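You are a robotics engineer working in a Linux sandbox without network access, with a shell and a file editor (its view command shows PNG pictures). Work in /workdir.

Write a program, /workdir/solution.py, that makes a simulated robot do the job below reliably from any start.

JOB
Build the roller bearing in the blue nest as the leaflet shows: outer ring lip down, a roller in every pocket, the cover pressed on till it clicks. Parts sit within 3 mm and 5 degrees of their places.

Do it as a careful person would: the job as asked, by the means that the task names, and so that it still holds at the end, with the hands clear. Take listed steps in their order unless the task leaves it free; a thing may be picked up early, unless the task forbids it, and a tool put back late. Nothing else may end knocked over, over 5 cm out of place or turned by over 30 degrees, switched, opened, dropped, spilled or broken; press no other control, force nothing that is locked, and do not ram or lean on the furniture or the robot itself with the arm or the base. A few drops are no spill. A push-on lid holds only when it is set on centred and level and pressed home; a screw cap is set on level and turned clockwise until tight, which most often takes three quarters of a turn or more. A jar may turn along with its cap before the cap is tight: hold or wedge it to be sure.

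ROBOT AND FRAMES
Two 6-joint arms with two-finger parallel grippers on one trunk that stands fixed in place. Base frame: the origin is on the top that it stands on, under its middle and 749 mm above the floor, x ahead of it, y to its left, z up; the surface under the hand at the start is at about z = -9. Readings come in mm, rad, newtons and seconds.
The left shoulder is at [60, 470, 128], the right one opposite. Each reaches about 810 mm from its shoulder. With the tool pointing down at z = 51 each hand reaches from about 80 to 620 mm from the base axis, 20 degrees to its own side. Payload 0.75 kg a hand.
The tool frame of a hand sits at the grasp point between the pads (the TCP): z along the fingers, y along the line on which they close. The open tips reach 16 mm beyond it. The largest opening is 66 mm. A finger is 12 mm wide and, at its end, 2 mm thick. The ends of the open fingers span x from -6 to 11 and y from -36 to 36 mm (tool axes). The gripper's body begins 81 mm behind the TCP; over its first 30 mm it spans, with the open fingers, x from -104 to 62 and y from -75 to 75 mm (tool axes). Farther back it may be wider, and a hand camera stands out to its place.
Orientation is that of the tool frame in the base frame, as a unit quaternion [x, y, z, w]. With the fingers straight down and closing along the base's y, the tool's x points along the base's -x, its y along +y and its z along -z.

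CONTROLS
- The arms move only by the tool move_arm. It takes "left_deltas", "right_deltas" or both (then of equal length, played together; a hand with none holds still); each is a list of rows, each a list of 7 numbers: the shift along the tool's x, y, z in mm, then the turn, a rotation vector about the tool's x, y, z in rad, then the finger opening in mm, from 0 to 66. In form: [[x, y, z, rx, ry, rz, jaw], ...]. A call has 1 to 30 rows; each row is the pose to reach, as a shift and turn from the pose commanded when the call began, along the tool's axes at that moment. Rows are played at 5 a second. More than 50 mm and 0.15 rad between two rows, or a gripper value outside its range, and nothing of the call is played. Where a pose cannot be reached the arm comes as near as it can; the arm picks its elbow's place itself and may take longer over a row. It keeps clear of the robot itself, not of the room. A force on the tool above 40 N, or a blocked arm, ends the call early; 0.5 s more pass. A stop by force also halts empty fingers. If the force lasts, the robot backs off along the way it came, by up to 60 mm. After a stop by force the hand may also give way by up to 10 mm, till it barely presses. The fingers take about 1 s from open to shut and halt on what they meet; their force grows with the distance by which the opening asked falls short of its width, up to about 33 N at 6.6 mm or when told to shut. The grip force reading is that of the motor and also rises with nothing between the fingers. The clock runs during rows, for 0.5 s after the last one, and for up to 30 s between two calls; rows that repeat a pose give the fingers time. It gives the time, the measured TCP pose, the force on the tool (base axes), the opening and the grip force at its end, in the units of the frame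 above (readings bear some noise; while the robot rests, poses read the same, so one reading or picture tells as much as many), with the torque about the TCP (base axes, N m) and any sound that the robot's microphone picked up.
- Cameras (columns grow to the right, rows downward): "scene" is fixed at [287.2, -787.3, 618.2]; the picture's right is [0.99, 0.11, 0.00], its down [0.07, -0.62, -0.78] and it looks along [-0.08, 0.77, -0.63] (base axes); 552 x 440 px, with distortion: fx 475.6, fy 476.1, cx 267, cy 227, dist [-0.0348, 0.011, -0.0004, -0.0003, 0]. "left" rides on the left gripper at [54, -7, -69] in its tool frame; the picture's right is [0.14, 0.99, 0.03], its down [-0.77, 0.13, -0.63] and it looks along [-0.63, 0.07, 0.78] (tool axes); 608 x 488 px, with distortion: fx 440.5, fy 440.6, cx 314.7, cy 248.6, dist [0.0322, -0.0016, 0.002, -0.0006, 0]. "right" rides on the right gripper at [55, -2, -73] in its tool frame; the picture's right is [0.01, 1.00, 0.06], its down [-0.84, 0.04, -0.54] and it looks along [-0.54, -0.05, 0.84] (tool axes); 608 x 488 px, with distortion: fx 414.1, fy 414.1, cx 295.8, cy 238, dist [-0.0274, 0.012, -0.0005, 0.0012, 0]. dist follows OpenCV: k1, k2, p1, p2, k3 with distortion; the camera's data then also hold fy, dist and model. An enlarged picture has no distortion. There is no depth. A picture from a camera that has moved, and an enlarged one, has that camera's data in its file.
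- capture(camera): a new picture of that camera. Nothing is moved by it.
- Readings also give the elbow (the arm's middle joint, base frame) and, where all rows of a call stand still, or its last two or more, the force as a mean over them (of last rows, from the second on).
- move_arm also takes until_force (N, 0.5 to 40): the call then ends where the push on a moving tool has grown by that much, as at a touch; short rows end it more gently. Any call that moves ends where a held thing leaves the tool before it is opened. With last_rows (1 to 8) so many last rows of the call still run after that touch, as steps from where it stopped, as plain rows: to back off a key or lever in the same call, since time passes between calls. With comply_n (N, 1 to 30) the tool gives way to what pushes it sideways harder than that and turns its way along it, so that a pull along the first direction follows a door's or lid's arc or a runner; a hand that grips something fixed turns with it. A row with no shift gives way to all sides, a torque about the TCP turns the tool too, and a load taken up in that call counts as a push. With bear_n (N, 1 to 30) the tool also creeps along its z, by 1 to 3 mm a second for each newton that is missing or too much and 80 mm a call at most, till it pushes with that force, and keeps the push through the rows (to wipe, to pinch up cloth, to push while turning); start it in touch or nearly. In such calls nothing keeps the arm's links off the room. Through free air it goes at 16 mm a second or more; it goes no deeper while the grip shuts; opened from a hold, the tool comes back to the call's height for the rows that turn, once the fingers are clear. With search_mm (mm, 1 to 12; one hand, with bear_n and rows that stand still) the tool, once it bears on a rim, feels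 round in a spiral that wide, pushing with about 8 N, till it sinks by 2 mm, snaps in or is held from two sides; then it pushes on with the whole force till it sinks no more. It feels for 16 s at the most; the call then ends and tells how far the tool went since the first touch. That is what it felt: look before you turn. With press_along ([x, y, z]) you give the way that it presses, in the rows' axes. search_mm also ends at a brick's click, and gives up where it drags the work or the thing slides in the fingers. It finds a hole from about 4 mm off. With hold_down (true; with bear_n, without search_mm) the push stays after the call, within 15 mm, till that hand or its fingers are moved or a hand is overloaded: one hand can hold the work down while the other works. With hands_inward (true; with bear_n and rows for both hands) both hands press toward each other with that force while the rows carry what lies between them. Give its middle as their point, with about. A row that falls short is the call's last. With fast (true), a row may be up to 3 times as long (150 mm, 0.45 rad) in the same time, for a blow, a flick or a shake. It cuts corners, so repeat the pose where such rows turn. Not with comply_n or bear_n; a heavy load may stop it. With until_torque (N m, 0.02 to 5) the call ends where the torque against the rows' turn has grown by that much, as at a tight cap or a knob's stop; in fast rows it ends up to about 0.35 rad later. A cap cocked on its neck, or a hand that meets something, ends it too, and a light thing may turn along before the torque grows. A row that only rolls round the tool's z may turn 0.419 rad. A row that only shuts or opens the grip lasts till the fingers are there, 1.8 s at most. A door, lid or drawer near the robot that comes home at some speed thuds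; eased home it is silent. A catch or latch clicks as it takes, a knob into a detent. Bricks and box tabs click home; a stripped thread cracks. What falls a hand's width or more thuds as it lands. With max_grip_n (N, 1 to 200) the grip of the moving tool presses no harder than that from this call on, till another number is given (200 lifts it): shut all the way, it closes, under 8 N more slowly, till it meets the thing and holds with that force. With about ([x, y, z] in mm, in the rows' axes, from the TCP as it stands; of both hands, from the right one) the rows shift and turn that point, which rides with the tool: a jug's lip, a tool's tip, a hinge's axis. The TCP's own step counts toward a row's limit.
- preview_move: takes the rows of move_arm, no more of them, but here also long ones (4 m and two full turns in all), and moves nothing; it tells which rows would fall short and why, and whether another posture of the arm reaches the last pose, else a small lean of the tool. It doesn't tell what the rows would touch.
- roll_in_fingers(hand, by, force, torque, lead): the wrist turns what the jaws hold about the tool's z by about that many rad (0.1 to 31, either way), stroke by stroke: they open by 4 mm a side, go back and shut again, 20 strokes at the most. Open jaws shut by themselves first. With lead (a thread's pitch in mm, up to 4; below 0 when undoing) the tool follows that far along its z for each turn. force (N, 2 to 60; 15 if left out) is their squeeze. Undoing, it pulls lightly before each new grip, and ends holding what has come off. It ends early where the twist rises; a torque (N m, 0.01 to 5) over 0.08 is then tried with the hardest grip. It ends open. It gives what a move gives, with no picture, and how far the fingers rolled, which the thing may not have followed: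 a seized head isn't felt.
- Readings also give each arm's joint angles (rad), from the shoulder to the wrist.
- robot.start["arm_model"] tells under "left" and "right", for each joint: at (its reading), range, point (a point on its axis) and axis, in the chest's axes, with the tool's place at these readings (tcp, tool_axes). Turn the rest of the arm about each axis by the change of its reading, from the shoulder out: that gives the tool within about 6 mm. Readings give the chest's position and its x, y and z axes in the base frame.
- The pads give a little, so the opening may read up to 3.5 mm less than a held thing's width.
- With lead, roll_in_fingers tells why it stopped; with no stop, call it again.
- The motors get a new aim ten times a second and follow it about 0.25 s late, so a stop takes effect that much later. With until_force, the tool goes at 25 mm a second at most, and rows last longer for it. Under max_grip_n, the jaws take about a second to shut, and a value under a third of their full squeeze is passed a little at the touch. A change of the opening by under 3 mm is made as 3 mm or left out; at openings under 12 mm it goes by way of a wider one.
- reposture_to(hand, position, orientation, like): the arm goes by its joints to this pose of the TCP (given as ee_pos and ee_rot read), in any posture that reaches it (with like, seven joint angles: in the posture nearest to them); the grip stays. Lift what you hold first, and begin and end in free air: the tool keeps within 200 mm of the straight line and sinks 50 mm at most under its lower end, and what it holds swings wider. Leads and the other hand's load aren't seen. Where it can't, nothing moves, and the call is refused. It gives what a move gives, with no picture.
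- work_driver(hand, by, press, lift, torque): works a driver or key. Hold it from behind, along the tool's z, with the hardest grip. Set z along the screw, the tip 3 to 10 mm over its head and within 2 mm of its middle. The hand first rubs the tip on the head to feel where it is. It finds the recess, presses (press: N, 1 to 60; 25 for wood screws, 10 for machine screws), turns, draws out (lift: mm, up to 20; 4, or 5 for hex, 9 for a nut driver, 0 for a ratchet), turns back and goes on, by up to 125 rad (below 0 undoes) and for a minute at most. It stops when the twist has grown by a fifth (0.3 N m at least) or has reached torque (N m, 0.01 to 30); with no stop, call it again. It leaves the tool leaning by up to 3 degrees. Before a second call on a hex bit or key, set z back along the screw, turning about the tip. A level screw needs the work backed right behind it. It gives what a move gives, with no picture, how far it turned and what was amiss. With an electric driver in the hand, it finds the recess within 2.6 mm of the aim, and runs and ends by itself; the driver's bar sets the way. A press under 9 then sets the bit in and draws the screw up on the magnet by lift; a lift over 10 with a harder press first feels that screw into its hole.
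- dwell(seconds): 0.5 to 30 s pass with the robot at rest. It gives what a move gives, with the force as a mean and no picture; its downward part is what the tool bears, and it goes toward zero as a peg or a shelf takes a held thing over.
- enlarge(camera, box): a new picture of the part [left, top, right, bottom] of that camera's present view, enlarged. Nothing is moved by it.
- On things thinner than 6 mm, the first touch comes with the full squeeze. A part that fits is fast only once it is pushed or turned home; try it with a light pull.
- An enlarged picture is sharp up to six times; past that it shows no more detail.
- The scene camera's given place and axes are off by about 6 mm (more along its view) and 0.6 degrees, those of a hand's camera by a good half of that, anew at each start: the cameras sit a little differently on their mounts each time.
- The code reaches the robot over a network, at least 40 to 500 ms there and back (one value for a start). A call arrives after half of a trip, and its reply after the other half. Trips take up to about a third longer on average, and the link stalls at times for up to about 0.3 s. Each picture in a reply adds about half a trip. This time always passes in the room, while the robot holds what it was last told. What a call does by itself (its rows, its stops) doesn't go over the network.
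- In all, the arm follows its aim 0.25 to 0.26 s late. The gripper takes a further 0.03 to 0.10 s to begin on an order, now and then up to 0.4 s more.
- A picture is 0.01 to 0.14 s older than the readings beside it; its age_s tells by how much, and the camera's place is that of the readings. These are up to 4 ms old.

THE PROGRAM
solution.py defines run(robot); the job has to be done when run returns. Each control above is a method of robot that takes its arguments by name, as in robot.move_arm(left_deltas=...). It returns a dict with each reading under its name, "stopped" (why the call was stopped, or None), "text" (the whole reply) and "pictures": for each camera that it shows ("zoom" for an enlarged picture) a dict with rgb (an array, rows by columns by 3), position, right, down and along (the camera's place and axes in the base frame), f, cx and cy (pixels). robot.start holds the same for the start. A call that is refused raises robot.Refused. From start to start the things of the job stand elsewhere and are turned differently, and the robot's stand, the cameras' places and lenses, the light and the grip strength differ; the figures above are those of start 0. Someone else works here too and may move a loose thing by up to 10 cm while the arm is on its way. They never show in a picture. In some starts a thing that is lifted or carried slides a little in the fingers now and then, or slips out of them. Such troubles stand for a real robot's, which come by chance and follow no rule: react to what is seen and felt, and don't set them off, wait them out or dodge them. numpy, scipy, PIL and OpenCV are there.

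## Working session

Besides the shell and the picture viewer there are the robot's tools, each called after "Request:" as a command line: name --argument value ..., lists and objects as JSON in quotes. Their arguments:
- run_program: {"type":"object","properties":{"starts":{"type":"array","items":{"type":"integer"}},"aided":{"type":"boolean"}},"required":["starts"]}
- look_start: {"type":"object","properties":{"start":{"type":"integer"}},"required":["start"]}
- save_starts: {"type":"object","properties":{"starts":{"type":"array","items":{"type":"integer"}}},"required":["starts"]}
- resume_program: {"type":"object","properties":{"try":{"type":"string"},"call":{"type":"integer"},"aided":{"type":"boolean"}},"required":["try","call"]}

Start 0 reads:
time_s: 0.0
left_ee_pos: [335.8, 103.7, 202.7]
left_ee_rot: [0.002, 1.0, 0.008, -0.005]
left_contact_force: [-0.2, 0.6, -0.6]
left_wrist_torque: [-0.02, -0.02, 0.0]
left_gripper_width: 66.0
left_grip_force: 0.1
left_joint angles: [0.925, 0.365, 0.0, 1.155, 0.0, 1.641, 0.92]
left_elbow: [158.0, 340.0, 387.0]
right_ee_pos: [310.9, -166.4, 231.8]
right_ee_rot: [-0.002, 1.0, -0.005, -0.005]
right_contact_force: [0.1, -0.2, 0.0]
right_wrist_torque: [0.04, 0.03, -0.05]
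right_gripper_width: 66.0
right_grip_force: 0.0
right_joint angles: [0.88, 0.127, 0.0, 1.4, 0.002, 1.632, 0.876]
right_elbow: [122.2, -394.9, 417.9]
chest position: [-0.2, -0.0, 128.0]
chest axes: [[1.0, 0.0003, 0.0], [-0.0003, 1.0, 0.0], [0.0, 0.0, 1.0]]
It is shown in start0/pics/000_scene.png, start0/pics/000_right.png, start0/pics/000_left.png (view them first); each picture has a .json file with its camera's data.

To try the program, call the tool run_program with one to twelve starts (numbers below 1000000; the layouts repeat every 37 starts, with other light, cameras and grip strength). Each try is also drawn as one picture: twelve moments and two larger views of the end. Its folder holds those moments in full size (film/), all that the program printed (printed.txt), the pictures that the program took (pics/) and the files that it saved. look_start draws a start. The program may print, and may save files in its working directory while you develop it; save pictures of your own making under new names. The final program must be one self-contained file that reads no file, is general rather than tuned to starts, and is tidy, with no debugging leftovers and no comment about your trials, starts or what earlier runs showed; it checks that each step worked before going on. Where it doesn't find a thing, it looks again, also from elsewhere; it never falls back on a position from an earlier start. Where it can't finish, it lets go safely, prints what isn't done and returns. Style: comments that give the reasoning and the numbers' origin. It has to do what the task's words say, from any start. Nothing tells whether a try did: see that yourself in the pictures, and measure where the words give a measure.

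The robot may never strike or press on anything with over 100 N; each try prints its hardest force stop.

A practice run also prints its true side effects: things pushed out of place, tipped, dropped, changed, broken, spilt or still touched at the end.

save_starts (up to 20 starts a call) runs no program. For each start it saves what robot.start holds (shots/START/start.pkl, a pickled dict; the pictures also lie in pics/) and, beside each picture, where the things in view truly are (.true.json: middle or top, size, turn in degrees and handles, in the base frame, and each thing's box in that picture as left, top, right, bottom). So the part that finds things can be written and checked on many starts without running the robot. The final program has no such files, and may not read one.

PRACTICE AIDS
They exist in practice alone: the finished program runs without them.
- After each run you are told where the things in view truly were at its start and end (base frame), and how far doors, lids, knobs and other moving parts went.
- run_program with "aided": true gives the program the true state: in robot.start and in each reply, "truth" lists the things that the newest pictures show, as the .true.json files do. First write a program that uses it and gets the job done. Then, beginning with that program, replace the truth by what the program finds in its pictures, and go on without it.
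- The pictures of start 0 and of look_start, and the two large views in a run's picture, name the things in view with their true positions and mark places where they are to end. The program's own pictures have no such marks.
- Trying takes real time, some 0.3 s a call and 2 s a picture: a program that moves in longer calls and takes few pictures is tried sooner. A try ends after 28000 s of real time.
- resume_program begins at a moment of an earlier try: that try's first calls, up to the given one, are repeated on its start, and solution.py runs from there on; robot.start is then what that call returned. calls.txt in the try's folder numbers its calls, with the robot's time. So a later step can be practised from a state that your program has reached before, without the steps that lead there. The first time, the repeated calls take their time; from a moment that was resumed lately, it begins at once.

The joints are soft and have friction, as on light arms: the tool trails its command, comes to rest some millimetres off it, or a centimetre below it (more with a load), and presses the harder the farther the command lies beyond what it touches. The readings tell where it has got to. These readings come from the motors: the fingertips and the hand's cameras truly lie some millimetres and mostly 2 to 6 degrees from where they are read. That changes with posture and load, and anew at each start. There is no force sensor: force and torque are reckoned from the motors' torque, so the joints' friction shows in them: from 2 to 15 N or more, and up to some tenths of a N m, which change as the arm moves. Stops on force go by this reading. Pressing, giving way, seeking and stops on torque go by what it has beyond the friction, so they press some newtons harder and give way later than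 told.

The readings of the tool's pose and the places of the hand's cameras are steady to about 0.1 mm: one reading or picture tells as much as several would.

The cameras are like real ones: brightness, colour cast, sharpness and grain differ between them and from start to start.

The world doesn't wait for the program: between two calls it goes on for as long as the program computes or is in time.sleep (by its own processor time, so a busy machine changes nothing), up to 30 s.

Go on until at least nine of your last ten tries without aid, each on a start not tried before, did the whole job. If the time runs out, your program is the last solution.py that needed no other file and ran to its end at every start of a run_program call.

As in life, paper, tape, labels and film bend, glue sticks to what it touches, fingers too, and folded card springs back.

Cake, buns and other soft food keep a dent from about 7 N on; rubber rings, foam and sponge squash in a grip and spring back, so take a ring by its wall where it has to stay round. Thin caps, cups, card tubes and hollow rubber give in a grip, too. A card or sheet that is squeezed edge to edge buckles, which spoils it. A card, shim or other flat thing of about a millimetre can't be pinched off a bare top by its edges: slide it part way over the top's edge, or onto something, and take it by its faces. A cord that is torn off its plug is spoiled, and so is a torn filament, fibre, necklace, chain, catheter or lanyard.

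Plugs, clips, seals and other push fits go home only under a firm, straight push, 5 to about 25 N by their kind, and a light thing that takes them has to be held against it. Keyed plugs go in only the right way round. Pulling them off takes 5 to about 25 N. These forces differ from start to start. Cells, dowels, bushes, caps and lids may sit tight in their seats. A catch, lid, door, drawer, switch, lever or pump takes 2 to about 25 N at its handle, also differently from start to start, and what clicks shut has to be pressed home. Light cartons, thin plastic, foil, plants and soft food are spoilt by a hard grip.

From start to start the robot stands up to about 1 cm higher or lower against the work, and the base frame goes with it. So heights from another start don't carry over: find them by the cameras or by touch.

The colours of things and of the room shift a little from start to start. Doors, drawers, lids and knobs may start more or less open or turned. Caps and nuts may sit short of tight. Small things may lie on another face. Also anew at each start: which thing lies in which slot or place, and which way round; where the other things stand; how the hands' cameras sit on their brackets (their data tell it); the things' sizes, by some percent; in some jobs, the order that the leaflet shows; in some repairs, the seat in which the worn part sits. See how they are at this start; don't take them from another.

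```bash
cd /workdir; ls -laR . | head -50; cat start0/pics/*.json; nproc; python3 -c "import cv2, scipy, numpy; print(cv2.__version__, scipy.__version__, numpy.__version__)"
```

```text
.:
total 16
drwxr-xr-x  4 agent agent 4096 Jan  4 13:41 .
drwxr-xr-x 22 root  root  4096 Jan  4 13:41 ..
drwxr-xr-x  2 agent agent 4096 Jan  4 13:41 pics
drwxr-xr-x  3 agent agent 4096 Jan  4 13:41 start0

./pics:
total 8
drwxr-xr-x 2 agent agent 4096 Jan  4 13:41 .
drwxr-xr-x 4 agent agent 4096 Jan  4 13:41 ..

./start0:
total 12
drwxr-xr-x 3 agent agent 4096 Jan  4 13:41 .
drwxr-xr-x 4 agent agent 4096 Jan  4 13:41 ..
drwxr-xr-x 2 agent agent 4096 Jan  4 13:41 pics

./start0/pics:
total 1052
drwxr-xr-x 2 agent agent   4096 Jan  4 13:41 .
drwxr-xr-x 3 agent agent   4096 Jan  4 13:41 ..
-rw-r--r-- 1 agent agent    273 Jan  1  1970 000_left.json
-rw-r--r-- 1 agent agent 302487 Jan  1  1970 000_left.png
-rw-r--r-- 1 agent agent    274 Jan  1  1970 000_right.json
-rw-r--r-- 1 agent agent 402850 Jan  1  1970 000_right.png
-rw-r--r-- 1 agent agent    274 Jan  1  1970 000_scene.json
-rw-r--r-- 1 agent agent 346313 Jan  1  1970 000_scene.png
{"position": [284.2, 96.0, 272.8], "right": [-0.1393, 0.9901, -0.0144], "down": [0.7735, 0.1179, 0.6228], "along": [0.6184, 0.0756, -0.7823], "f": 440.5, "cx": 314.7, "cy": 248.6, "fy": 440.6, "dist": [0.0322, -0.0016, 0.002, -0.0006, 0], "model": "radial", "age_s": 0.086}{"position": [256.7, -167.8, 305.2], "right": [-0.0138, 0.9972, -0.0734], "down": [0.8487, 0.0505, 0.5265], "along": [0.5287, -0.0551, -0.847], "f": 414.1, "cx": 295.8, "cy": 238.0, "fy": 414.1, "dist": [-0.0274, 0.012, -0.0005, 0.0012, 0], "model": "radial", "age_s": 0.09}{"position": [287.2, -787.3, 618.2], "right": [0.9942, 0.1076, 0.0], "down": [0.0675, -0.6237, -0.7787], "along": [-0.0838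, 0.7742, -0.6273], "f": 475.6, "cx": 267.0, "cy": 227.0, "fy": 476.1, "dist": [-0.0348, 0.011, -0.0004, -0.0003, 0], "model": "radial", "age_s": 0.079}2
4.12.0 1.16.1 2.3.5
```

View /workdir/start0/pics/000_scene.png

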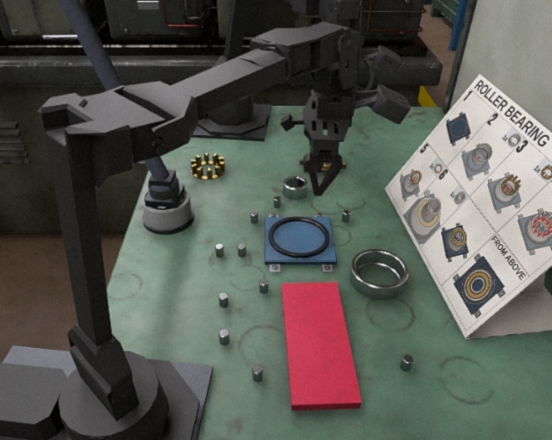

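View /workdir/start0/pics/000_right.png

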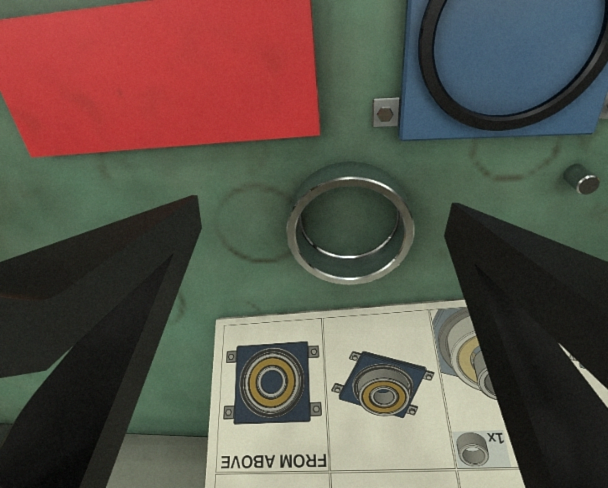

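View /workdir/start0/pics/000_left.png

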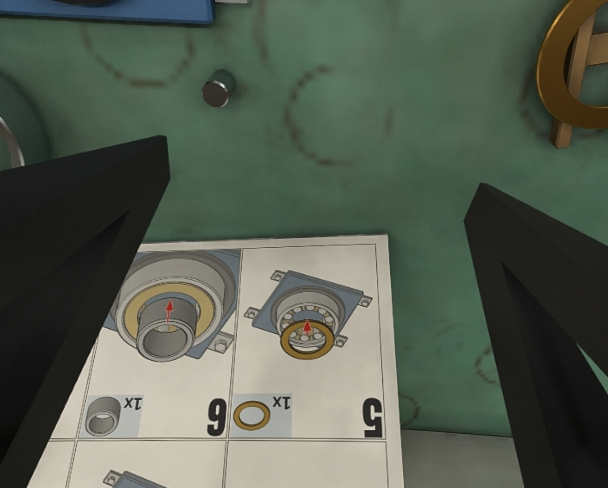

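Request:
look_start --start 0

```text
time_s: 0.0
left_ee_pos: [335.8, 103.7, 202.7]
left_ee_rot: [0.002, 1.0, 0.008, -0.005]
left_contact_force: [-0.2, 0.6, -0.6]
left_wrist_torque: [-0.02, -0.02, 0.0]
left_gripper_width: 66.0
left_grip_force: 0.1
left_joint angles: [0.925, 0.365, 0.0, 1.155, 0.0, 1.641, 0.92]
left_elbow: [158.0, 340.0, 387.0]
right_ee_pos: [310.9, -166.4, 231.8]
right_ee_rot: [-0.002, 1.0, -0.005, -0.005]
right_contact_force: [0.1, -0.2, 0.0]
right_wrist_torque: [0.04, 0.03, -0.05]
right_gripper_width: 66.0
right_grip_force: 0.0
right_joint angles: [0.88, 0.127, 0.0, 1.4, 0.002, 1.632, 0.876]
right_elbow: [122.2, -394.9, 417.9]
chest position: [-0.2, -0.0, 128.0]
chest axes: [[1.0, 0.0003, 0.0], [-0.0003, 1.0, 0.0], [0.0, 0.0, 1.0]]
pictures: runs/001_start0/pics/000_scene.png, runs/001_start0/pics/000_right.png, runs/001_start0/pics/000_left.png
```

Request:
save_starts --starts '[0,1,2,3,4,5,6,7,8,9,10,11,12,13,14,15,16,17,18,19]'

```text
shots/0: start.pkl, 
shots/1: start.pkl, 
shots/2: start.pkl, pics/000_scene.true.json, pics/000_right.true.json, pics/000_left.true.json
shots/3: start.pkl, pics/000_scene.true.json, pics/000_right.true.json, pics/000_left.true.json
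shots/4: start.pkl, pics/000_scene.true.json, pics/000_right.true.json, pics/000_left.true.json
shots/5: start.pkl, 
shots/6: start.pkl, pics/000_scene.true.json, pics/000_right.true.json, pics/000_left.true.json
shots/7: start.pkl, pics/000_scene.true.json, pics/000_right.true.json, pics/000_left.true.json
shots/8: start.pkl, pics/000_scene.true.json, pics/000_right.true.json, pics/000_left.true.json
shots/9: start.pkl, pics/000_scene.true.json, pics/000_right.true.json, pics/000_left.true.json
shots/10: start.pkl, pics/000_scene.true.json, pics/000_right.true.json, pics/000_left.true.json
shots/11: start.pkl, pics/000_scene.true.json, pics/000_right.true.json, pics/000_left.true.json
shots/12: start.pkl, 
shots/13: start.pkl, pics/000_scene.true.json, pics/000_right.true.json, pics/000_left.true.json
shots/14: start.pkl, pics/000_scene.true.json, pics/000_right.true.json, pics/000_left.true.json
shots/15: start.pkl, pics/000_scene.true.json, pics/000_right.true.json, pics/000_left.true.json
shots/16: start.pkl, 
shots/17: start.pkl, pics/000_scene.true.json, pics/000_right.true.json, pics/000_left.true.json
shots/18: start.pkl, pics/000_scene.true.json, pics/000_right.true.json, pics/000_left.true.json
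shots/19: start.pkl, pics/000_scene.true.json, pics/000_right.true.json, pics/000_left.true.json
```

```bash
cd /workdir; ls -R shots/0 shots/2 runs; cat shots/2/pics/000_scene.true.json; echo; cat shots/2/pics/000_left.true.json; python3 -c "
import pickle
d=pickle.load(open('shots/2/start.pkl','rb'))
for k,v in d.items():
    if k=='pictures':
        for c,p in v.items(): print(c,{a:(b if a!='rgb' else b.shape) for a,b in p.items()})
    else: print(k,repr(v))
"
```

```text
runs:
001_start0

runs/001_start0:
pics

runs/001_start0/pics:
000_left.json
000_left.png
000_right.json
000_right.png
000_scene.json
000_scene.png

shots/0:
pics
start.pkl

shots/0/pics:
000_left.json
000_left.png
000_right.json
000_right.png
000_scene.json
000_scene.png

shots/2:
pics
start.pkl

shots/2/pics:
000_left.json
000_left.png
000_left.true.json
000_right.json
000_right.png
000_right.true.json
000_scene.json
000_scene.png
000_scene.true.json
{"time_s": 0.0, "things": [{"name": "outer ring", "centre": [84.0, 239.0, 13.0], "size": [98.0, 98.0, 30.0], "yaw": -64.0, "tilt": 0, "foot_top_z": [-2.0, 28.0], "box": [165, 231, 214, 266]}, {"name": "brass cage", "centre": [401.0, 220.0, 11.0], "size": [78.0, 78.0, 26.0], "yaw": 129.0, "tilt": 0, "foot_top_z": [-2.0, 24.0], "box": [291, 198, 326, 221]}, {"name": "bearing roller", "centre": [431.0, 6.0, 9.0], "size": [15.0, 15.0, 23.0], "yaw": -119.0, "tilt": 0, "foot_top_z": [-2.0, 20.0], "box": [388, 230, 396, 243]}, {"name": "bearing roller", "centre": [447.0, -47.0, 9.0], "size": [15.0, 15.0, 23.0], "yaw": -95.0, "tilt": 0, "foot_top_z": [-2.0, 20.0], "box": [414, 237, 423, 250]}, {"name": "bearing roller", "centre": [334.0, 174.0, 13.0], "size": [15.0, 15.0, 23.0], "yaw": 46.0, "tilt": 0, "foot_top_z": [2.0, 24.0], "box": [299, 217, 306, 229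]}, {"name": "bearing roller", "centre": [346.0, -330.0, 9.0], "size": [15.0, 15.0, 23.0], "yaw": -47.0, "tilt": 0, "foot_top_z": [-2.0, 20.0], "box": [529, 317, 535, 332]}, {"name": "bearing roller", "centre": [206.0, -19.0, 9.0], "size": [15.0, 15.0, 23.0], "yaw": -44.0, "tilt": 0, "foot_top_z": [-2.0, 20.0], "box": [324, 271, 333, 286]}, {"name": "bearing roller", "centre": [403.0, 107.0, 9.0], "size": [15.0, 15.0, 23.0], "yaw": -66.0, "tilt": 0, "foot_top_z": [-2.0, 20.0], "box": [343, 220, 350, 231]}, {"name": "bearing roller", "centre": [385.0, -8.0, 9.0], "size": [15.0, 15.0, 23.0], "yaw": 44.0, "tilt": 0, "foot_top_z": [-2.0, 20.0], "box": [380, 239, 388, 252]}, {"name": "bearing roller", "centre": [181.0, -318.0, 9.0], "size": [15.0, 15.0, 23.0], "yaw": -15.0, "tilt": 0, "foot_top_z": [-2.0, 20.0], "box": [468, 356, 481, 375]}, {"name": "bearing roller", "centre": [445.0, -188.0, 9.0], "size": [15.0, 15.0, 23.0], "yaw": 127.0, "tilt": 0, "foot_top_z": [-2.0, 20.0], "box": [477, 262, 487, 276]}, {"name": "bearing roller", "centre": [201.0, -104.0, 9.0], "size": [15.0, 15.0, 23.0], "yaw": -134.0, "tilt": 0, "foot_top_z": [-2.0, 20.0], "box": [359, 291, 369, 307]}, {"name": "inner ring", "centre": [370.0, 455.0, 13.0], "size": [52.0, 52.0, 30.0], "yaw": -156.0, "tilt": 0, "foot_top_z": [-2.0, 28.0], "box": [224, 176, 245, 194]}, {"name": "brass cage cover", "centre": [421.0, 337.0, 12.0], "size": [82.0, 82.0, 4.0], "yaw": 139.0, "tilt": 0, "foot_top_z": [10.0, 14.0], "box": [264, 187, 296, 200]}, {"name": "roller holder", "centre": [310.0, -153.0, 5.0], "size": [226.0, 94.0, 15.0], "yaw": -88.0, "tilt": 0, "foot_top_z": [-2.0, 13.0], "box": [357, 255, 500, 332]}, {"name": "wooden rest", "centre": [419.0, 342.0, 4.0], "size": [43.0, 101.0, 12.0], "yaw": -62.0, "tilt":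 0, "foot_top_z": [-2.0, 10.0], "box": [264, 186, 292, 206]}]}
{"time_s": 0.0, "things": [{"name": "outer ring", "centre": [84.0, 239.0, 13.0], "size": [98.0, 98.0, 30.0], "yaw": -64.0, "tilt": 0, "foot_top_z": [-2.0, 28.0]}, {"name": "brass cage", "centre": [401.0, 220.0, 11.0], "size": [78.0, 78.0, 26.0], "yaw": 129.0, "tilt": 0, "foot_top_z": [-2.0, 24.0], "box": [310, 173, 385, 251]}, {"name": "bearing roller", "centre": [431.0, 6.0, 9.0], "size": [15.0, 15.0, 23.0], "yaw": -119.0, "tilt": 0, "foot_top_z": [-2.0, 20.0], "box": [151, 208, 166, 215]}, {"name": "bearing roller", "centre": [447.0, -47.0, 9.0], "size": [15.0, 15.0, 23.0], "yaw": -95.0, "tilt": 0, "foot_top_z": [-2.0, 20.0], "box": [104, 216, 125, 227]}, {"name": "bearing roller", "centre": [334.0, 174.0, 13.0], "size": [15.0, 15.0, 23.0], "yaw": 46.0, "tilt": 0, "foot_top_z": [2.0, 24.0], "box": [298, 136, 316, 157]}, {"name": "bearing roller", "centre": [346.0, -330.0, 9.0], "size": [15.0, 15.0, 23.0], "yaw": -47.0, "tilt": 0, "foot_top_z": [-2.0, 20.0]}, {"name": "bearing roller", "centre": [206.0, -19.0, 9.0], "size": [15.0, 15.0, 23.0], "yaw": -44.0, "tilt": 0, "foot_top_z": [-2.0, 20.0], "box": [79, -17, 108, -7]}, {"name": "bearing roller", "centre": [403.0, 107.0, 9.0], "size": [15.0, 15.0, 23.0], "yaw": -66.0, "tilt": 0, "foot_top_z": [-2.0, 20.0], "box": [232, 194, 251, 214]}, {"name": "bearing roller", "centre": [385.0, -8.0, 9.0], "size": [15.0, 15.0, 23.0], "yaw": 44.0, "tilt": 0, "foot_top_z": [-2.0, 20.0], "box": [126, 169, 150, 189]}, {"name": "bearing roller", "centre": [181.0, -318.0, 9.0], "size": [15.0, 15.0, 23.0], "yaw": -15.0, "tilt": 0, "foot_top_z": [-2.0, 20.0]}, {"name": "bearing roller", "centre": [445.0, -188.0, 9.0], "size": [15.0, 15.0, 23.0], "yaw": 127.0, "tilt": 0, "foot_top_z":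 [-2.0, 20.0], "box": [-7, 203, 17, 222]}, {"name": "bearing roller", "centre": [201.0, -104.0, 9.0], "size": [15.0, 15.0, 23.0], "yaw": -134.0, "tilt": 0, "foot_top_z": [-2.0, 20.0]}, {"name": "inner ring", "centre": [370.0, 455.0, 13.0], "size": [52.0, 52.0, 30.0], "yaw": -156.0, "tilt": 0, "foot_top_z": [-2.0, 28.0], "box": [555, 178, 627, 238]}, {"name": "brass cage cover", "centre": [421.0, 337.0, 12.0], "size": [82.0, 82.0, 4.0], "yaw": 139.0, "tilt": 0, "foot_top_z": [10.0, 14.0], "box": [416, 204, 496, 273]}, {"name": "roller holder", "centre": [310.0, -153.0, 5.0], "size": [226.0, 94.0, 15.0], "yaw": -88.0, "tilt": 0, "foot_top_z": [-2.0, 13.0], "box": [-7, 44, 111, 150]}, {"name": "wooden rest", "centre": [419.0, 342.0, 4.0], "size": [43.0, 101.0, 12.0], "yaw": -62.0, "tilt": 0, "foot_top_z": [-2.0, 10.0], "box": [425, 186, 483, 256]}]}stopped None
text 'time_s: 0.0\nleft_ee_pos: [285.0, 209.5, 301.9]\nleft_ee_rot: [0.001, 1.0, 0.004, -0.004]\nleft_contact_force: [0.2, -0.6, -0.1]\nleft_wrist_torque: [-0.04, -0.04, 0.0]\nleft_gripper_width: 66.0\nleft_grip_force: 0.0\nleft_joint angles: [0.857, -0.012, 0.0, 1.337, 0.002, 1.829, 0.855]\nleft_elbow: [97.0, 428.0, 429.2]\nright_ee_pos: [286.7, -29.6, 259.1]\nright_ee_rot: [-0.003, 1.0, -0.008, -0.004]\nright_contact_force: [-2.1, -4.0, -2.6]\nright_wrist_torque: [0.05, -0.02, -0.06]\nright_gripper_width: 66.0\nright_grip_force: 0.1\nright_joint angles: [1.094, 0.635, 0.0, 0.508, 0.002, 2.018, 1.089]\nright_elbow: [163.0, -269.1, 333.8]\nchest position: [-0.1, -0.0, 127.8]\nchest axes: [[1.0, 0.0, 0.0], [0.0, 1.0, 0.0], [0.0, 0.0, 1.0]]'
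time_s 0.0
left_ee_pos [285.0, 209.5, 301.9]
left_ee_rot [0.001, 1.0, 0.004, -0.004]
left_contact_force [0.2, -0.6, -0.1]
left_wrist_torque [-0.04, -0.04, 0.0]
left_gripper_width 66.0
left_grip_force 0.0
left_joint angles [0.857, -0.012, 0.0, 1.337, 0.002, 1.829, 0.855]
left_elbow [97.0, 428.0, 429.2]
right_ee_pos [286.7, -29.6, 259.1]
right_ee_rot [-0.003, 1.0, -0.008, -0.004]
right_contact_force [-2.1, -4.0, -2.6]
right_wrist_torque [0.05, -0.02, -0.06]
right_gripper_width 66.0
right_grip_force 0.1
right_joint angles [1.094, 0.635, 0.0, 0.508, 0.002, 2.018, 1.089]
right_elbow [163.0, -269.1, 333.8]
chest position [-0.1, -0.0, 127.8]
chest axes [[1.0, 0.0, 0.0], [0.0, 1.0, 0.0], [0.0, 0.0, 1.0]]
scene {'position': array([-448.4, -569. ,  510.3]), 'right': array([ 0.7376, -0.6752,  0.    ]), 'down': array([-0.2783, -0.304 , -0.9111]), 'along': array([ 0.6152,  0.6721, -0.4121]), 'f': 540.4, 'cx': 274.2, 'cy': 216.3, 'fy': 541.2, 'dist': array([-0.0159,  0.0043,  0.    ,  0.0018,  0.    ]), 'model': 'radial', 'age_s': 0.031, 'rgb': (440, 552, 3)}
right {'position': array([238. , -24.1, 331.4]), 'right': array([-0.0273,  0.9986, -0.0447]), 'down': array([0.8608, 0.0461, 0.5068]), 'along': array([ 0.5082, -0.0247, -0.861 ]), 'f': 427.6, 'cx': 312.7, 'cy': 242.4, 'fy': 426.4, 'dist': array([ 0.0225,  0.0088, -0.0007, -0.001 ,  0.    ]), 'model': 'radial', 'age_s': 0.03, 'rgb': (488, 608, 3)}
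left {'position': array([236.8, 207.2, 374.3]), 'right': array([-0.1028,  0.9896, -0.1005]), 'down': array([0.8487, 0.14  , 0.5099]), 'along': array([ 0.5187, -0.0329, -0.8543]), 'f': 383.8, 'cx': 310.4, 'cy': 238.8, 'fy': 384.6, 'dist': array([-0.0302,  0.0078, -0.0017,  0.0004,  0.    ]), 'model': 'radial', 'age_s': 0.048, 'rgb': (488, 608, 3)}
arm_model {'left': {'at': [0.85748, -0.01187, 0.0, 1.33762, 0.00157, 1.8298, 0.85556], 'range': [[-3.05433, 3.05433], [-1.81514, 1.22173], [0.0, 0.0], [0.03491, 3.10669], [-3.05433, 3.05433], [-1.8326, 2.19911], [-3.05433, 3.05433]], 'point': [[60.0, 470.0, -48.0], [60.0, 470.0, 0.0], [60.0, 470.0, 0.0], [96.6, 427.7, 300.7], [223.6, 280.9, 349.2], [287.1, 207.6, 373.5], [286.0, 208.6, 268.8]], 'axis': [[0.0, 0.0, -1.0], [0.7562, 0.6543, 0.0], [0.0, 0.0, 0.0], [0.7562, 0.6543, 0.0], [-0.6347, 0.7337, -0.2426], [0.7565, 0.654, -0.0015], [0.0102, -0.0095, 0.9999]], 'slides': [False, False, False, False, False, False, False], 'tcp': [285.1, 209.5, 173.8], 'tool_axes': [[-1.0, 0.0016, 0.0094], [0.0017, 1.0, 0.0095], [-0.0094, 0.0095, -0.9999]]}, 'right': {'at': [1.09485, 0.63495, 0.0, 0.50737, 0.00175, 2.0169, 1.08926], 'range': [[-3.05433, 3.05433], [-1.81514, 1.22173], [0.0, 0.0], [0.03491, 3.10669], [-3.05433, 3.05433], [-1.8326, 2.19911], [-3.05433, 3.05433]], 'point': [[60.0, -470.0, -48.0], [60.0, -470.0, 0.0], [60.0, -470.0, 0.0], [163.5, -269.2, 206.2], [246.9, -107.5, 289.3], [288.5, -26.7, 330.9], [287.5, -28.2, 226.1]], 'axis': [[0.0, 0.0, 1.0], [-0.8889, 0.4582, 0.0], [0.0, 0.0, 0.0], [-0.8889, 0.4582, 0.0], [0.4168, 0.8085, 0.4154], [-0.8892, 0.4575, 0.0016], [-0.0096, -0.0151, -0.9998]], 'slides': [False, False, False, False, False, False, False], 'tcp': [286.7, -29.7, 131.1], 'tool_axes': [[-0.9999, -0.0055, 0.0089],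 [-0.0057, 0.9999, -0.015], [-0.0088, -0.0151, -0.9998]]}}
```

View /workdir/runs/001_start0/pics/000_scene.png

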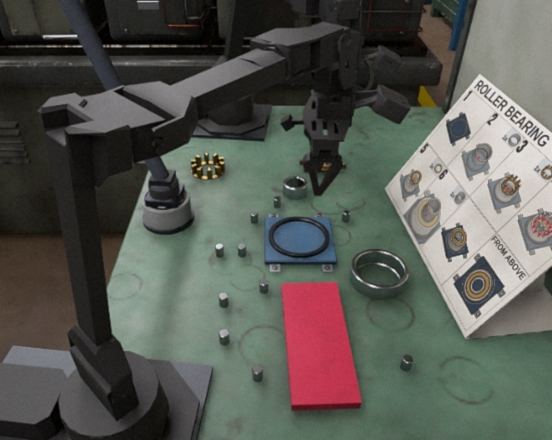

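```bash
cd /workdir; mkdir -p tmp; cat > tmp/mont.py <<'E'
import sys,cv2,numpy as np
def mont(files,out,cols=3,scale=1.0,labels=None):
    ims=[]
    for i,f in enumerate(files):
        im=cv2.imread(f) if isinstance(f,str) else f
        if scale!=1: im=cv2.resize(im,None,fx=scale,fy=scale,interpolation=cv2.INTER_AREA if scale<1 else cv2.INTER_CUBIC)
        im=im.copy()
        cv2.putText(im,labels[i] if labels else (f[-28:] if isinstance(f,str) else str(i)),(3,14),0,0.45,(0,255,255),1)
        ims.append(im)
    h=max(i.shape[0] for i in ims);w=max(i.shape[1] for i in ims)
    rows=(len(ims)+cols-1)//cols
    M=np.zeros((rows*h,cols*w,3),np.uint8)
    for i,im in enumerate(ims): M[(i//cols)*h:(i//cols)*h+im.shape[0],(i%cols)*w:(i%cols)*w+im.shape[1]]=im
    cv2.imwrite(out,M)
if __name__=='__main__':
    mont(sys.argv[4:],sys.argv[1],int(sys.argv[2]),float(sys.argv[3]))
E
python3 tmp/mont.py tmp/m1.png 3 1 $(for i in 1 2 3 4 5 6 7 8 9; do echo shots/$i/pics/000_scene.png; done)
python3 tmp/mont.py tmp/m2.png 3 1 $(for i in 10 11 12 13 14 15 16 17 18; do echo shots/$i/pics/000_scene.png; done)
```

```text
(no output)
```

View /workdir/tmp/m1.png

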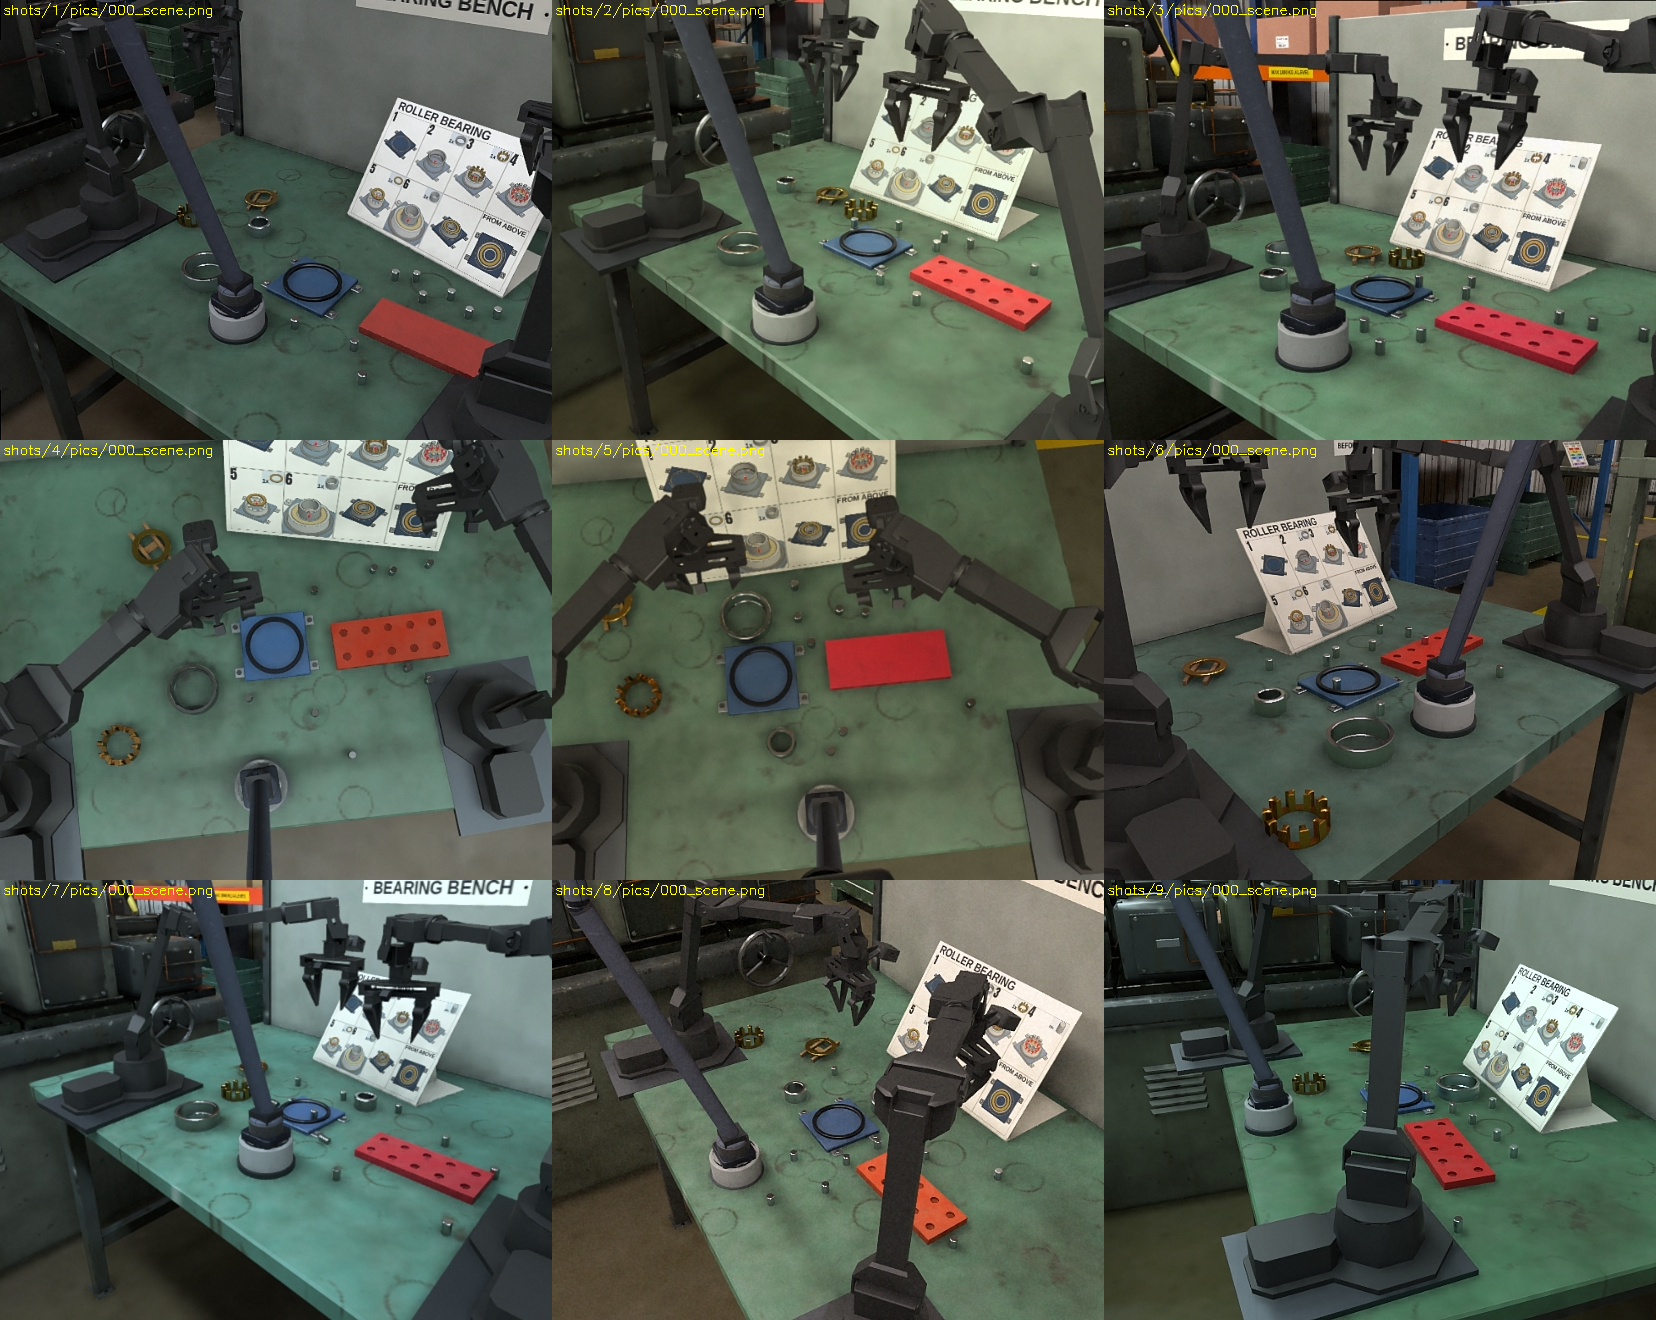

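View /workdir/tmp/m2.png

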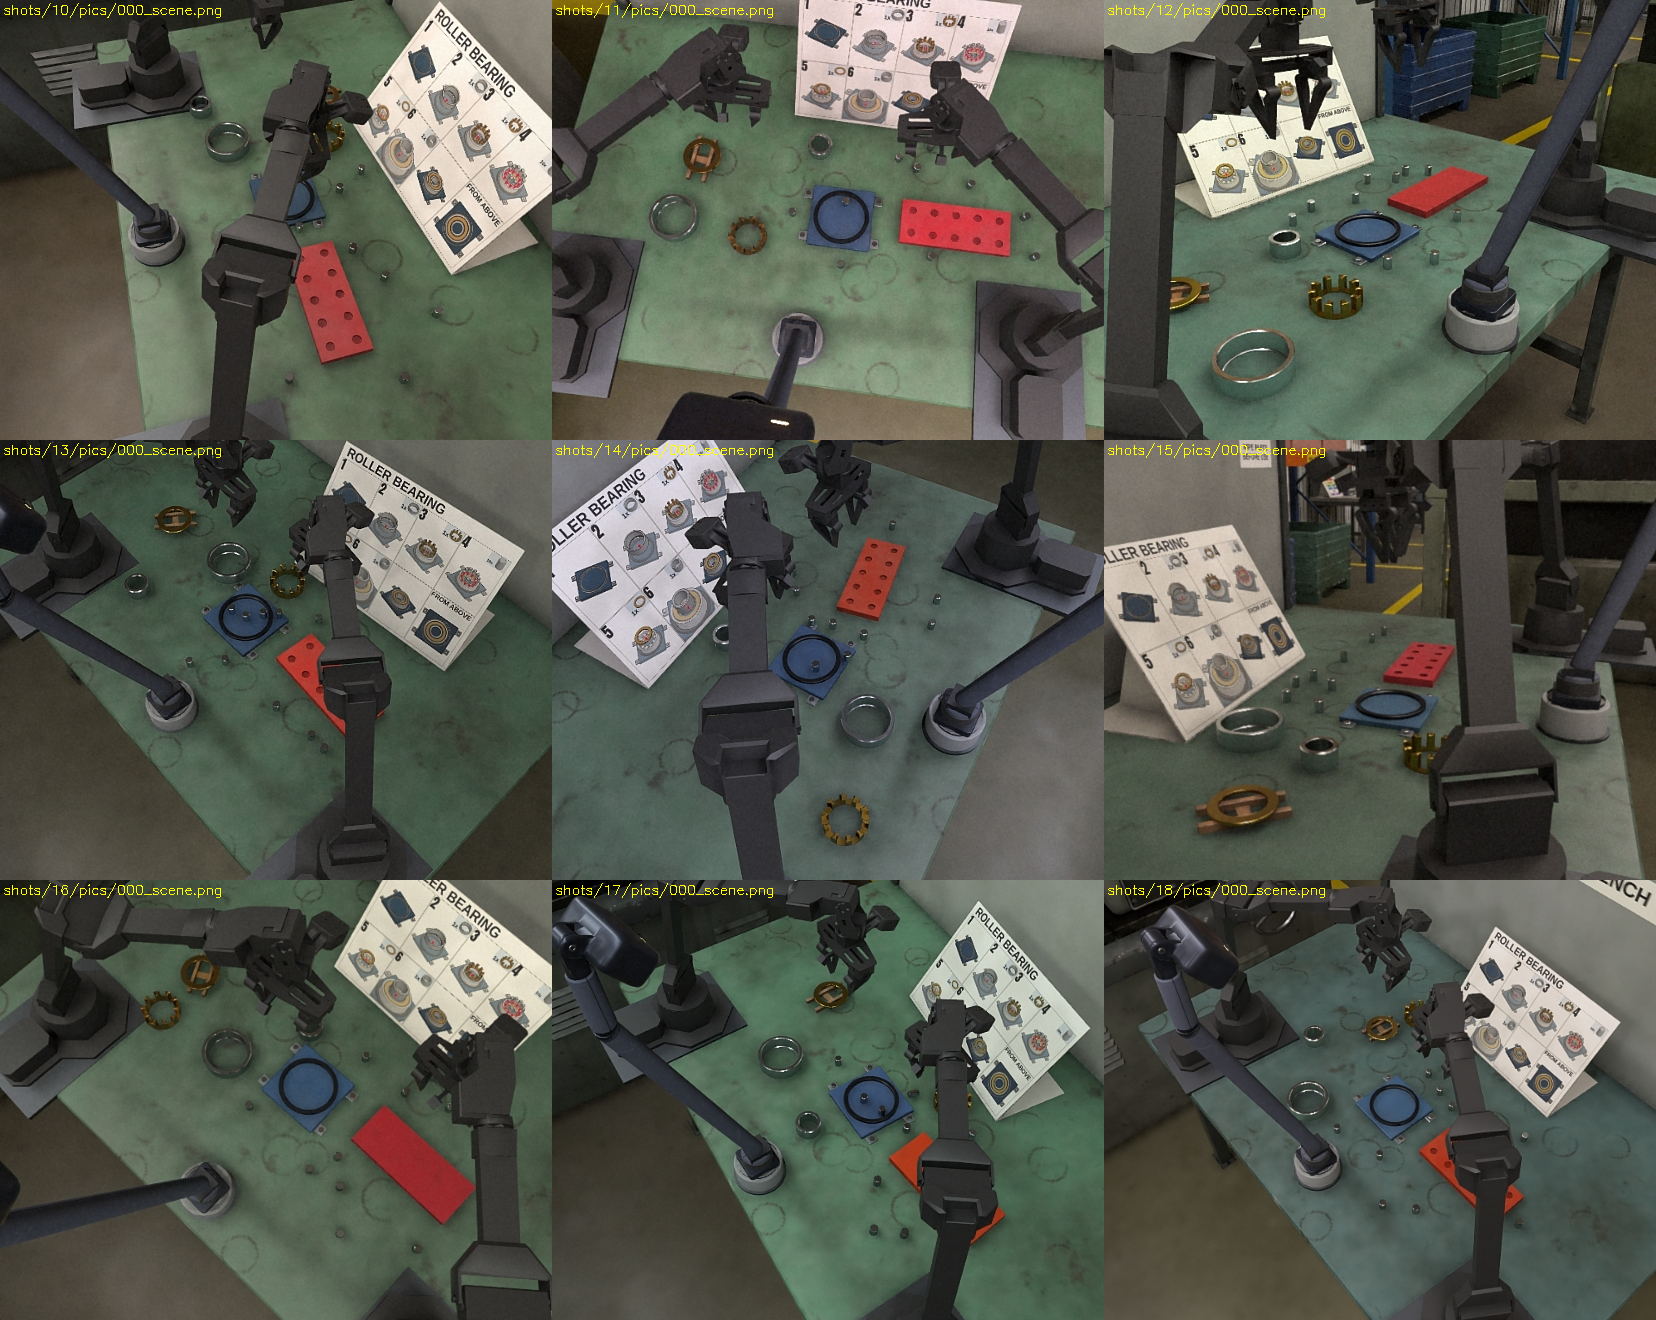

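Request:
save_starts --starts '[20,21,22,23,24,25,26,27,28,29,30,31,32,33,34,35,36,37,38,39]'

```text
shots/20: start.pkl, pics/000_scene.true.json, pics/000_right.true.json, pics/000_left.true.json
shots/21: start.pkl, pics/000_scene.true.json, pics/000_right.true.json, pics/000_left.true.json
shots/22: start.pkl, 
shots/23: start.pkl, pics/000_scene.true.json, pics/000_right.true.json, pics/000_left.true.json
shots/24: start.pkl, 
shots/25: start.pkl, pics/000_scene.true.json, pics/000_right.true.json, pics/000_left.true.json
shots/26: start.pkl, pics/000_scene.true.json, pics/000_right.true.json, pics/000_left.true.json
shots/27: start.pkl, pics/000_scene.true.json, pics/000_right.true.json, pics/000_left.true.json
shots/28: start.pkl, pics/000_scene.true.json, pics/000_right.true.json, pics/000_left.true.json
shots/29: start.pkl, pics/000_scene.true.json, pics/000_right.true.json, pics/000_left.true.json
shots/30: start.pkl, pics/000_scene.true.json, pics/000_right.true.json, pics/000_left.true.json
shots/31: start.pkl, 
shots/32: start.pkl, pics/000_scene.true.json, pics/000_right.true.json, pics/000_left.true.json
shots/33: start.pkl, pics/000_scene.true.json, pics/000_right.true.json, pics/000_left.true.json
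shots/34: start.pkl, 
shots/35: start.pkl, 
shots/36: start.pkl, pics/000_scene.true.json, pics/000_right.true.json, pics/000_left.true.json
shots/37: start.pkl, 
shots/38: start.pkl, 
shots/39: start.pkl, pics/000_scene.true.json, pics/000_right.true.json, pics/000_left.true.json
```

```bash
cd /workdir; cat > tmp/tab.py <<'E'
import json,glob,os
for s in range(40):
    f=f'shots/{s}/pics/000_scene.true.json'
    if not os.path.exists(f): print(s,'none'); continue
    T=json.load(open(f))['things']
    o=f'{s}: '
    R=[t for t in T if 'bearing roller'==t['name']]
    z0=min(t['foot_top_z'][0] for t in T)
    for t in T:
        if t['name'] in('bearing roller','wooden rest'):continue
        o+=f"{t['name'].split()[-1][:3] if 'ring' not in t['name'] else t['name'][:3]}{[int(c) for c in t['centre'][:2]]}{[int(c) for c in t['size'][1:]]}{'T%d'%t['tilt'] if t['tilt'] else ''} "
    o+=f"z0={z0} n={len(R)} {R[0]['size']} "
    for t in R:
        if t['tilt'] or t['foot_top_z'][0]>z0+1: o+=f" <{[int(c) for c in t['centre'][:2]]},t{t['tilt']},{t['foot_top_z'][0]-z0}>"
    print(o.replace(', ',','))
E
python3 tmp/tab.py
```

```text
0 none
1 none
2: out[84,239][98,30] cag[401,220][78,26] inn[370,455][52,30] cov[421,337][82,4] hol[310,-153][94,15] z0=-2.0 n=10 [15.0,15.0,23.0]  <[334,174],t0,4.0>
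3: out[255,355][98,30] cag[406,148][78,26] inn[129,248][52,30] cov[374,244][82,4] lea[575,51][194,268] hol[238,-190][94,15] z0=-4.0 n=9 [15.0,15.0,23.0]  <[292,30],t0,11.0>
4: out[207,107][99,31] cag[121,266][79,26] inn[366,52][53,31] cov[525,156][84,4] lea[580,-254][209,287] hol[245,-302][96,15] z0=-1.0 n=10 [15.0,15.0,23.0] 
5 none
6: out[17,162][103,32] cag[-72,329][82,27] inn[215,205][55,32] cov[435,227][86,5] hol[223,-200][99,16] lea[543,-125][184,253] z0=-9.0 n=10 [16.0,16.0,24.0]  <[248,-197],t0,10.0> <[187,83],t0,12.0>
7: out[29,226][98,30] cag[188,262][78,26] inn[333,-18][52,30] cov[338,342][82,4] hol[172,-227][94,15] lea[554,57][181,249] z0=-11.0 n=10 [15.0,15.0,23.0]  <[135,-40],t90,0.0> <[202,150],t90,0.0> <[187,25],t0,13.0>
8: out[384,25][97,30] cag[205,442][77,25] inn[207,162][52,30] cov[348,308][81,4] hol[266,-227][93,15] z0=-1.0 n=10 [15.0,15.0,22.0] 
9: out[436,-16][101,31] cag[127,149][80,26] inn[326,188][54,31] cov[354,335][85,4] hol[282,-257][97,15] z0=-9.0 n=10 [15.0,15.0,23.0]  <[341,-47],t0,11.0> <[242,55],t0,11.0>
10: out[189,228][102,31] cag[421,193][81,27] inn[147,355][54,31] cov[448,325][86,5] hol[301,-207][98,16] lea[627,22][206,284] z0=-7.0 n=9 [16.0,16.0,23.0] 
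11: out[225,304][103,32] cag[205,139][82,27] inn[434,8][55,32] cov[379,272][86,5] hol[278,-309][99,16] z0=-7.0 n=10 [16.0,16.0,24.0]  <[304,-65],t0,12.0>
12 none
13: out[323,210][103,32] cag[393,80][82,27] inn[120,298][55,32] cov[307,407][87,5] hol[282,-179][99,16] lea[569,-91][199,275] z0=0.0 n=10 [16.0,16.0,24.0]  <[241,98],t0,12.0> <[314,19],t0,12.0> <[253,63],t0,12.0> <[287,43],t0,12.0>
14: out[139,70][96,30] cag[90,244][77,25] inn[474,42][51,30] cov[355,200][81,4] hol[290,-256][93,15] z0=-6.0 n=10 [15.0,15.0,22.0]  <[277,19],t0,11.0> <[343,-79],t0,3.0> <[234,-32],t0,11.0>
15: out[452,201][99,30] cag[181,180][79,26] inn[323,240][53,30] cov[357,381][83,4] hol[298,-208][95,15] lea[636,38][196,271] z0=-3.0 n=8 [15.0,15.0,23.0] 
16 none
17: out[182,225][104,32] cag[446,-86][83,27] inn[140,33][55,32] cov[389,328][87,5] hol[303,-240][100,16]T180 z0=-9.0 n=10 [16.0,16.0,24.0]  <[124,-239],t0,3.0> <[317,-87],t0,3.0> <[428,-176],t0,3.0> <[191,-156],t0,3.0> <[170,-277],t0,3.0> <[292,-28],t0,15.0> <[278,20],t0,15.0> <[291,145],t0,3.0> <[387,-20],t90,0.0> <[401,-237],t0,3.0>
18: out[76,168][101,31] cag[474,244][81,27] inn[197,335][54,31] cov[362,261][85,4] hol[272,-210][97,16] z0=-7.0 n=10 [16.0,16.0,23.0] 
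19: out[268,236][102,32] cag[307,479][82,27] inn[474,252][55,32] cov[480,376][86,5] hol[303,-178][98,16] z0=-5.0 n=10 [16.0,16.0,24.0]  <[250,-10],t0,4.0>
20: out[140,78][103,32] cag[132,224][82,27] inn[412,-60][55,32] cov[371,240][86,5] hol[312,-339][99,16] z0=-12.0 n=10 [16.0,16.0,24.0]  <[199,-275],t0,3.0> <[378,-178],t90,0.0> <[442,-157],t0,3.0> <[185,-236],t0,3.0> <[211,-179],t90,0.0> <[379,4],t0,3.0> <[318,-163],t0,15.0> <[395,-151],t0,3.0> <[451,-304],t0,3.0> <[388,-203],t0,3.0>
21: out[205,235][102,31] cag[185,67][81,27] inn[351,88][54,31] cov[468,210][85,4] hol[292,-304][98,16] lea[641,-145][193,266] z0=-6.0 n=9 [16.0,16.0,23.0] 
22 none
23: out[369,414][99,30] cag[124,164][79,26] inn[441,-2][53,30] cov[474,252][83,4] hol[268,-194][95,15] lea[609,-67][187,258] z0=-2.0 n=8 [15.0,15.0,23.0]  <[285,43],t0,11.0> <[339,101],t0,11.0> <[220,16],t0,11.0>
24 none
25: out[199,352][97,30] cag[252,141][78,26] inn[441,-47][52,30] cov[496,265][82,4] hol[333,-251][94,15] lea[629,-136][206,284] z0=-5.0 n=10 [15.0,15.0,22.0]  <[319,2],t0,11.0>
26: out[391,425][100,31] cag[356,210][80,26] inn[128,262][53,31] cov[530,319][84,4] hol[262,-174][96,15] lea[573,-26][193,266] z0=-6.0 n=10 [15.0,15.0,23.0]  <[267,52],t0,11.0>
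27: out[401,156][99,31] cag[157,339][79,26] inn[385,23][53,31] cov[324,313][83,4] lea[595,19][191,263] hol[262,-222][95,15] z0=-6.0 n=9 [15.0,15.0,23.0] 
28: out[222,187][104,32] cag[201,299][83,27] inn[415,-116][55,32] cov[464,183][87,5] hol[296,-315][100,16] lea[582,-99][204,280] z0=-3.0 n=9 [16.0,16.0,24.0]  <[422,-461],t0,2.0> <[430,-51],t0,2.0> <[443,-300],t0,2.0> <[66,-270],t0,2.0> <[334,-512],t0,2.0> <[287,62],t0,2.0> <[283,19],t90,0.0> <[172,-79],t90,0.0> <[383,-71],t0,2.0>
29: out[99,272][98,30] cag[351,436][78,26] inn[453,203][52,30] cov[518,356][82,4] hol[323,-135][94,15] lea[558,-52][189,260] z0=-9.0 n=10 [15.0,15.0,23.0]  <[264,71],t0,11.0> <[289,94],t0,11.0>
30: out[340,168][100,31] cag[155,339][80,26] inn[165,-87][53,31] cov[295,309][84,4] lea[570,-12][180,248] hol[301,-261][96,15] z0=-4.0 n=10 [15.0,15.0,23.0] 
31 none
32: out[203,186][104,32] cag[224,295][83,27] inn[411,159][55,32] cov[363,339][87,5] hol[315,-204][100,16] lea[632,40][203,280] z0=-5.0 n=9 [16.0,16.0,24.0] 
33: out[243,82][102,31] cag[167,270][81,27] inn[414,27][54,31] cov[417,188][85,4] hol[325,-338][98,16] z0=-11.0 n=10 [16.0,16.0,23.0]  <[407,-345],t90,0.0> <[313,-497],t0,3.0> <[291,-94],t0,14.0> <[473,-481],t0,3.0> <[115,-270],t0,3.0> <[471,-166],t0,3.0> <[179,-288],t0,3.0> <[389,-148],t0,3.0> <[344,-152],t0,14.0> <[191,-95],t0,3.0>
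34 none
35 none
36: out[190,185][102,32] cag[132,321][82,27] inn[427,40][55,32] cov[316,205][86,5] hol[308,-319][98,16] z0=-8.0 n=10 [16.0,16.0,24.0]  <[283,-7],t0,12.0> <[210,1],t0,12.0>
37 none
38 none
39: out[84,239][98,30] cag[401,220][78,26] inn[370,455][52,30] cov[421,337][82,4] hol[310,-153][94,15] z0=-2.0 n=10 [15.0,15.0,23.0]  <[334,174],t0,4.0>
```

```bash
cd /workdir; python3 tmp/mont.py tmp/m1.png 3 1 $(for i in 19 20 21 22 23 24 25 26 27; do echo shots/$i/pics/000_scene.png; done)
python3 tmp/mont.py tmp/m2.png 3 1 $(for i in 28 29 30 31 32 33 34 35 36; do echo shots/$i/pics/000_scene.png; done)
cat > solution.py <<'E'
def run(robot):
    for b in ([285,125,400,215],[385,135,505,225],[280,195,400,285],[375,205,485,295],[225,260,340,325],[235,235,330,280],[145,235,205,295]):
        r=robot.enlarge(camera='scene',box=b)
    print(r['text'])
    print({k:v for k,v in r['pictures']['zoom'].items() if k!='rgb'}, r['pictures']['zoom']['rgb'].shape)
    print(robot.start.get('truth'))
E
```

```text
(no output)
```

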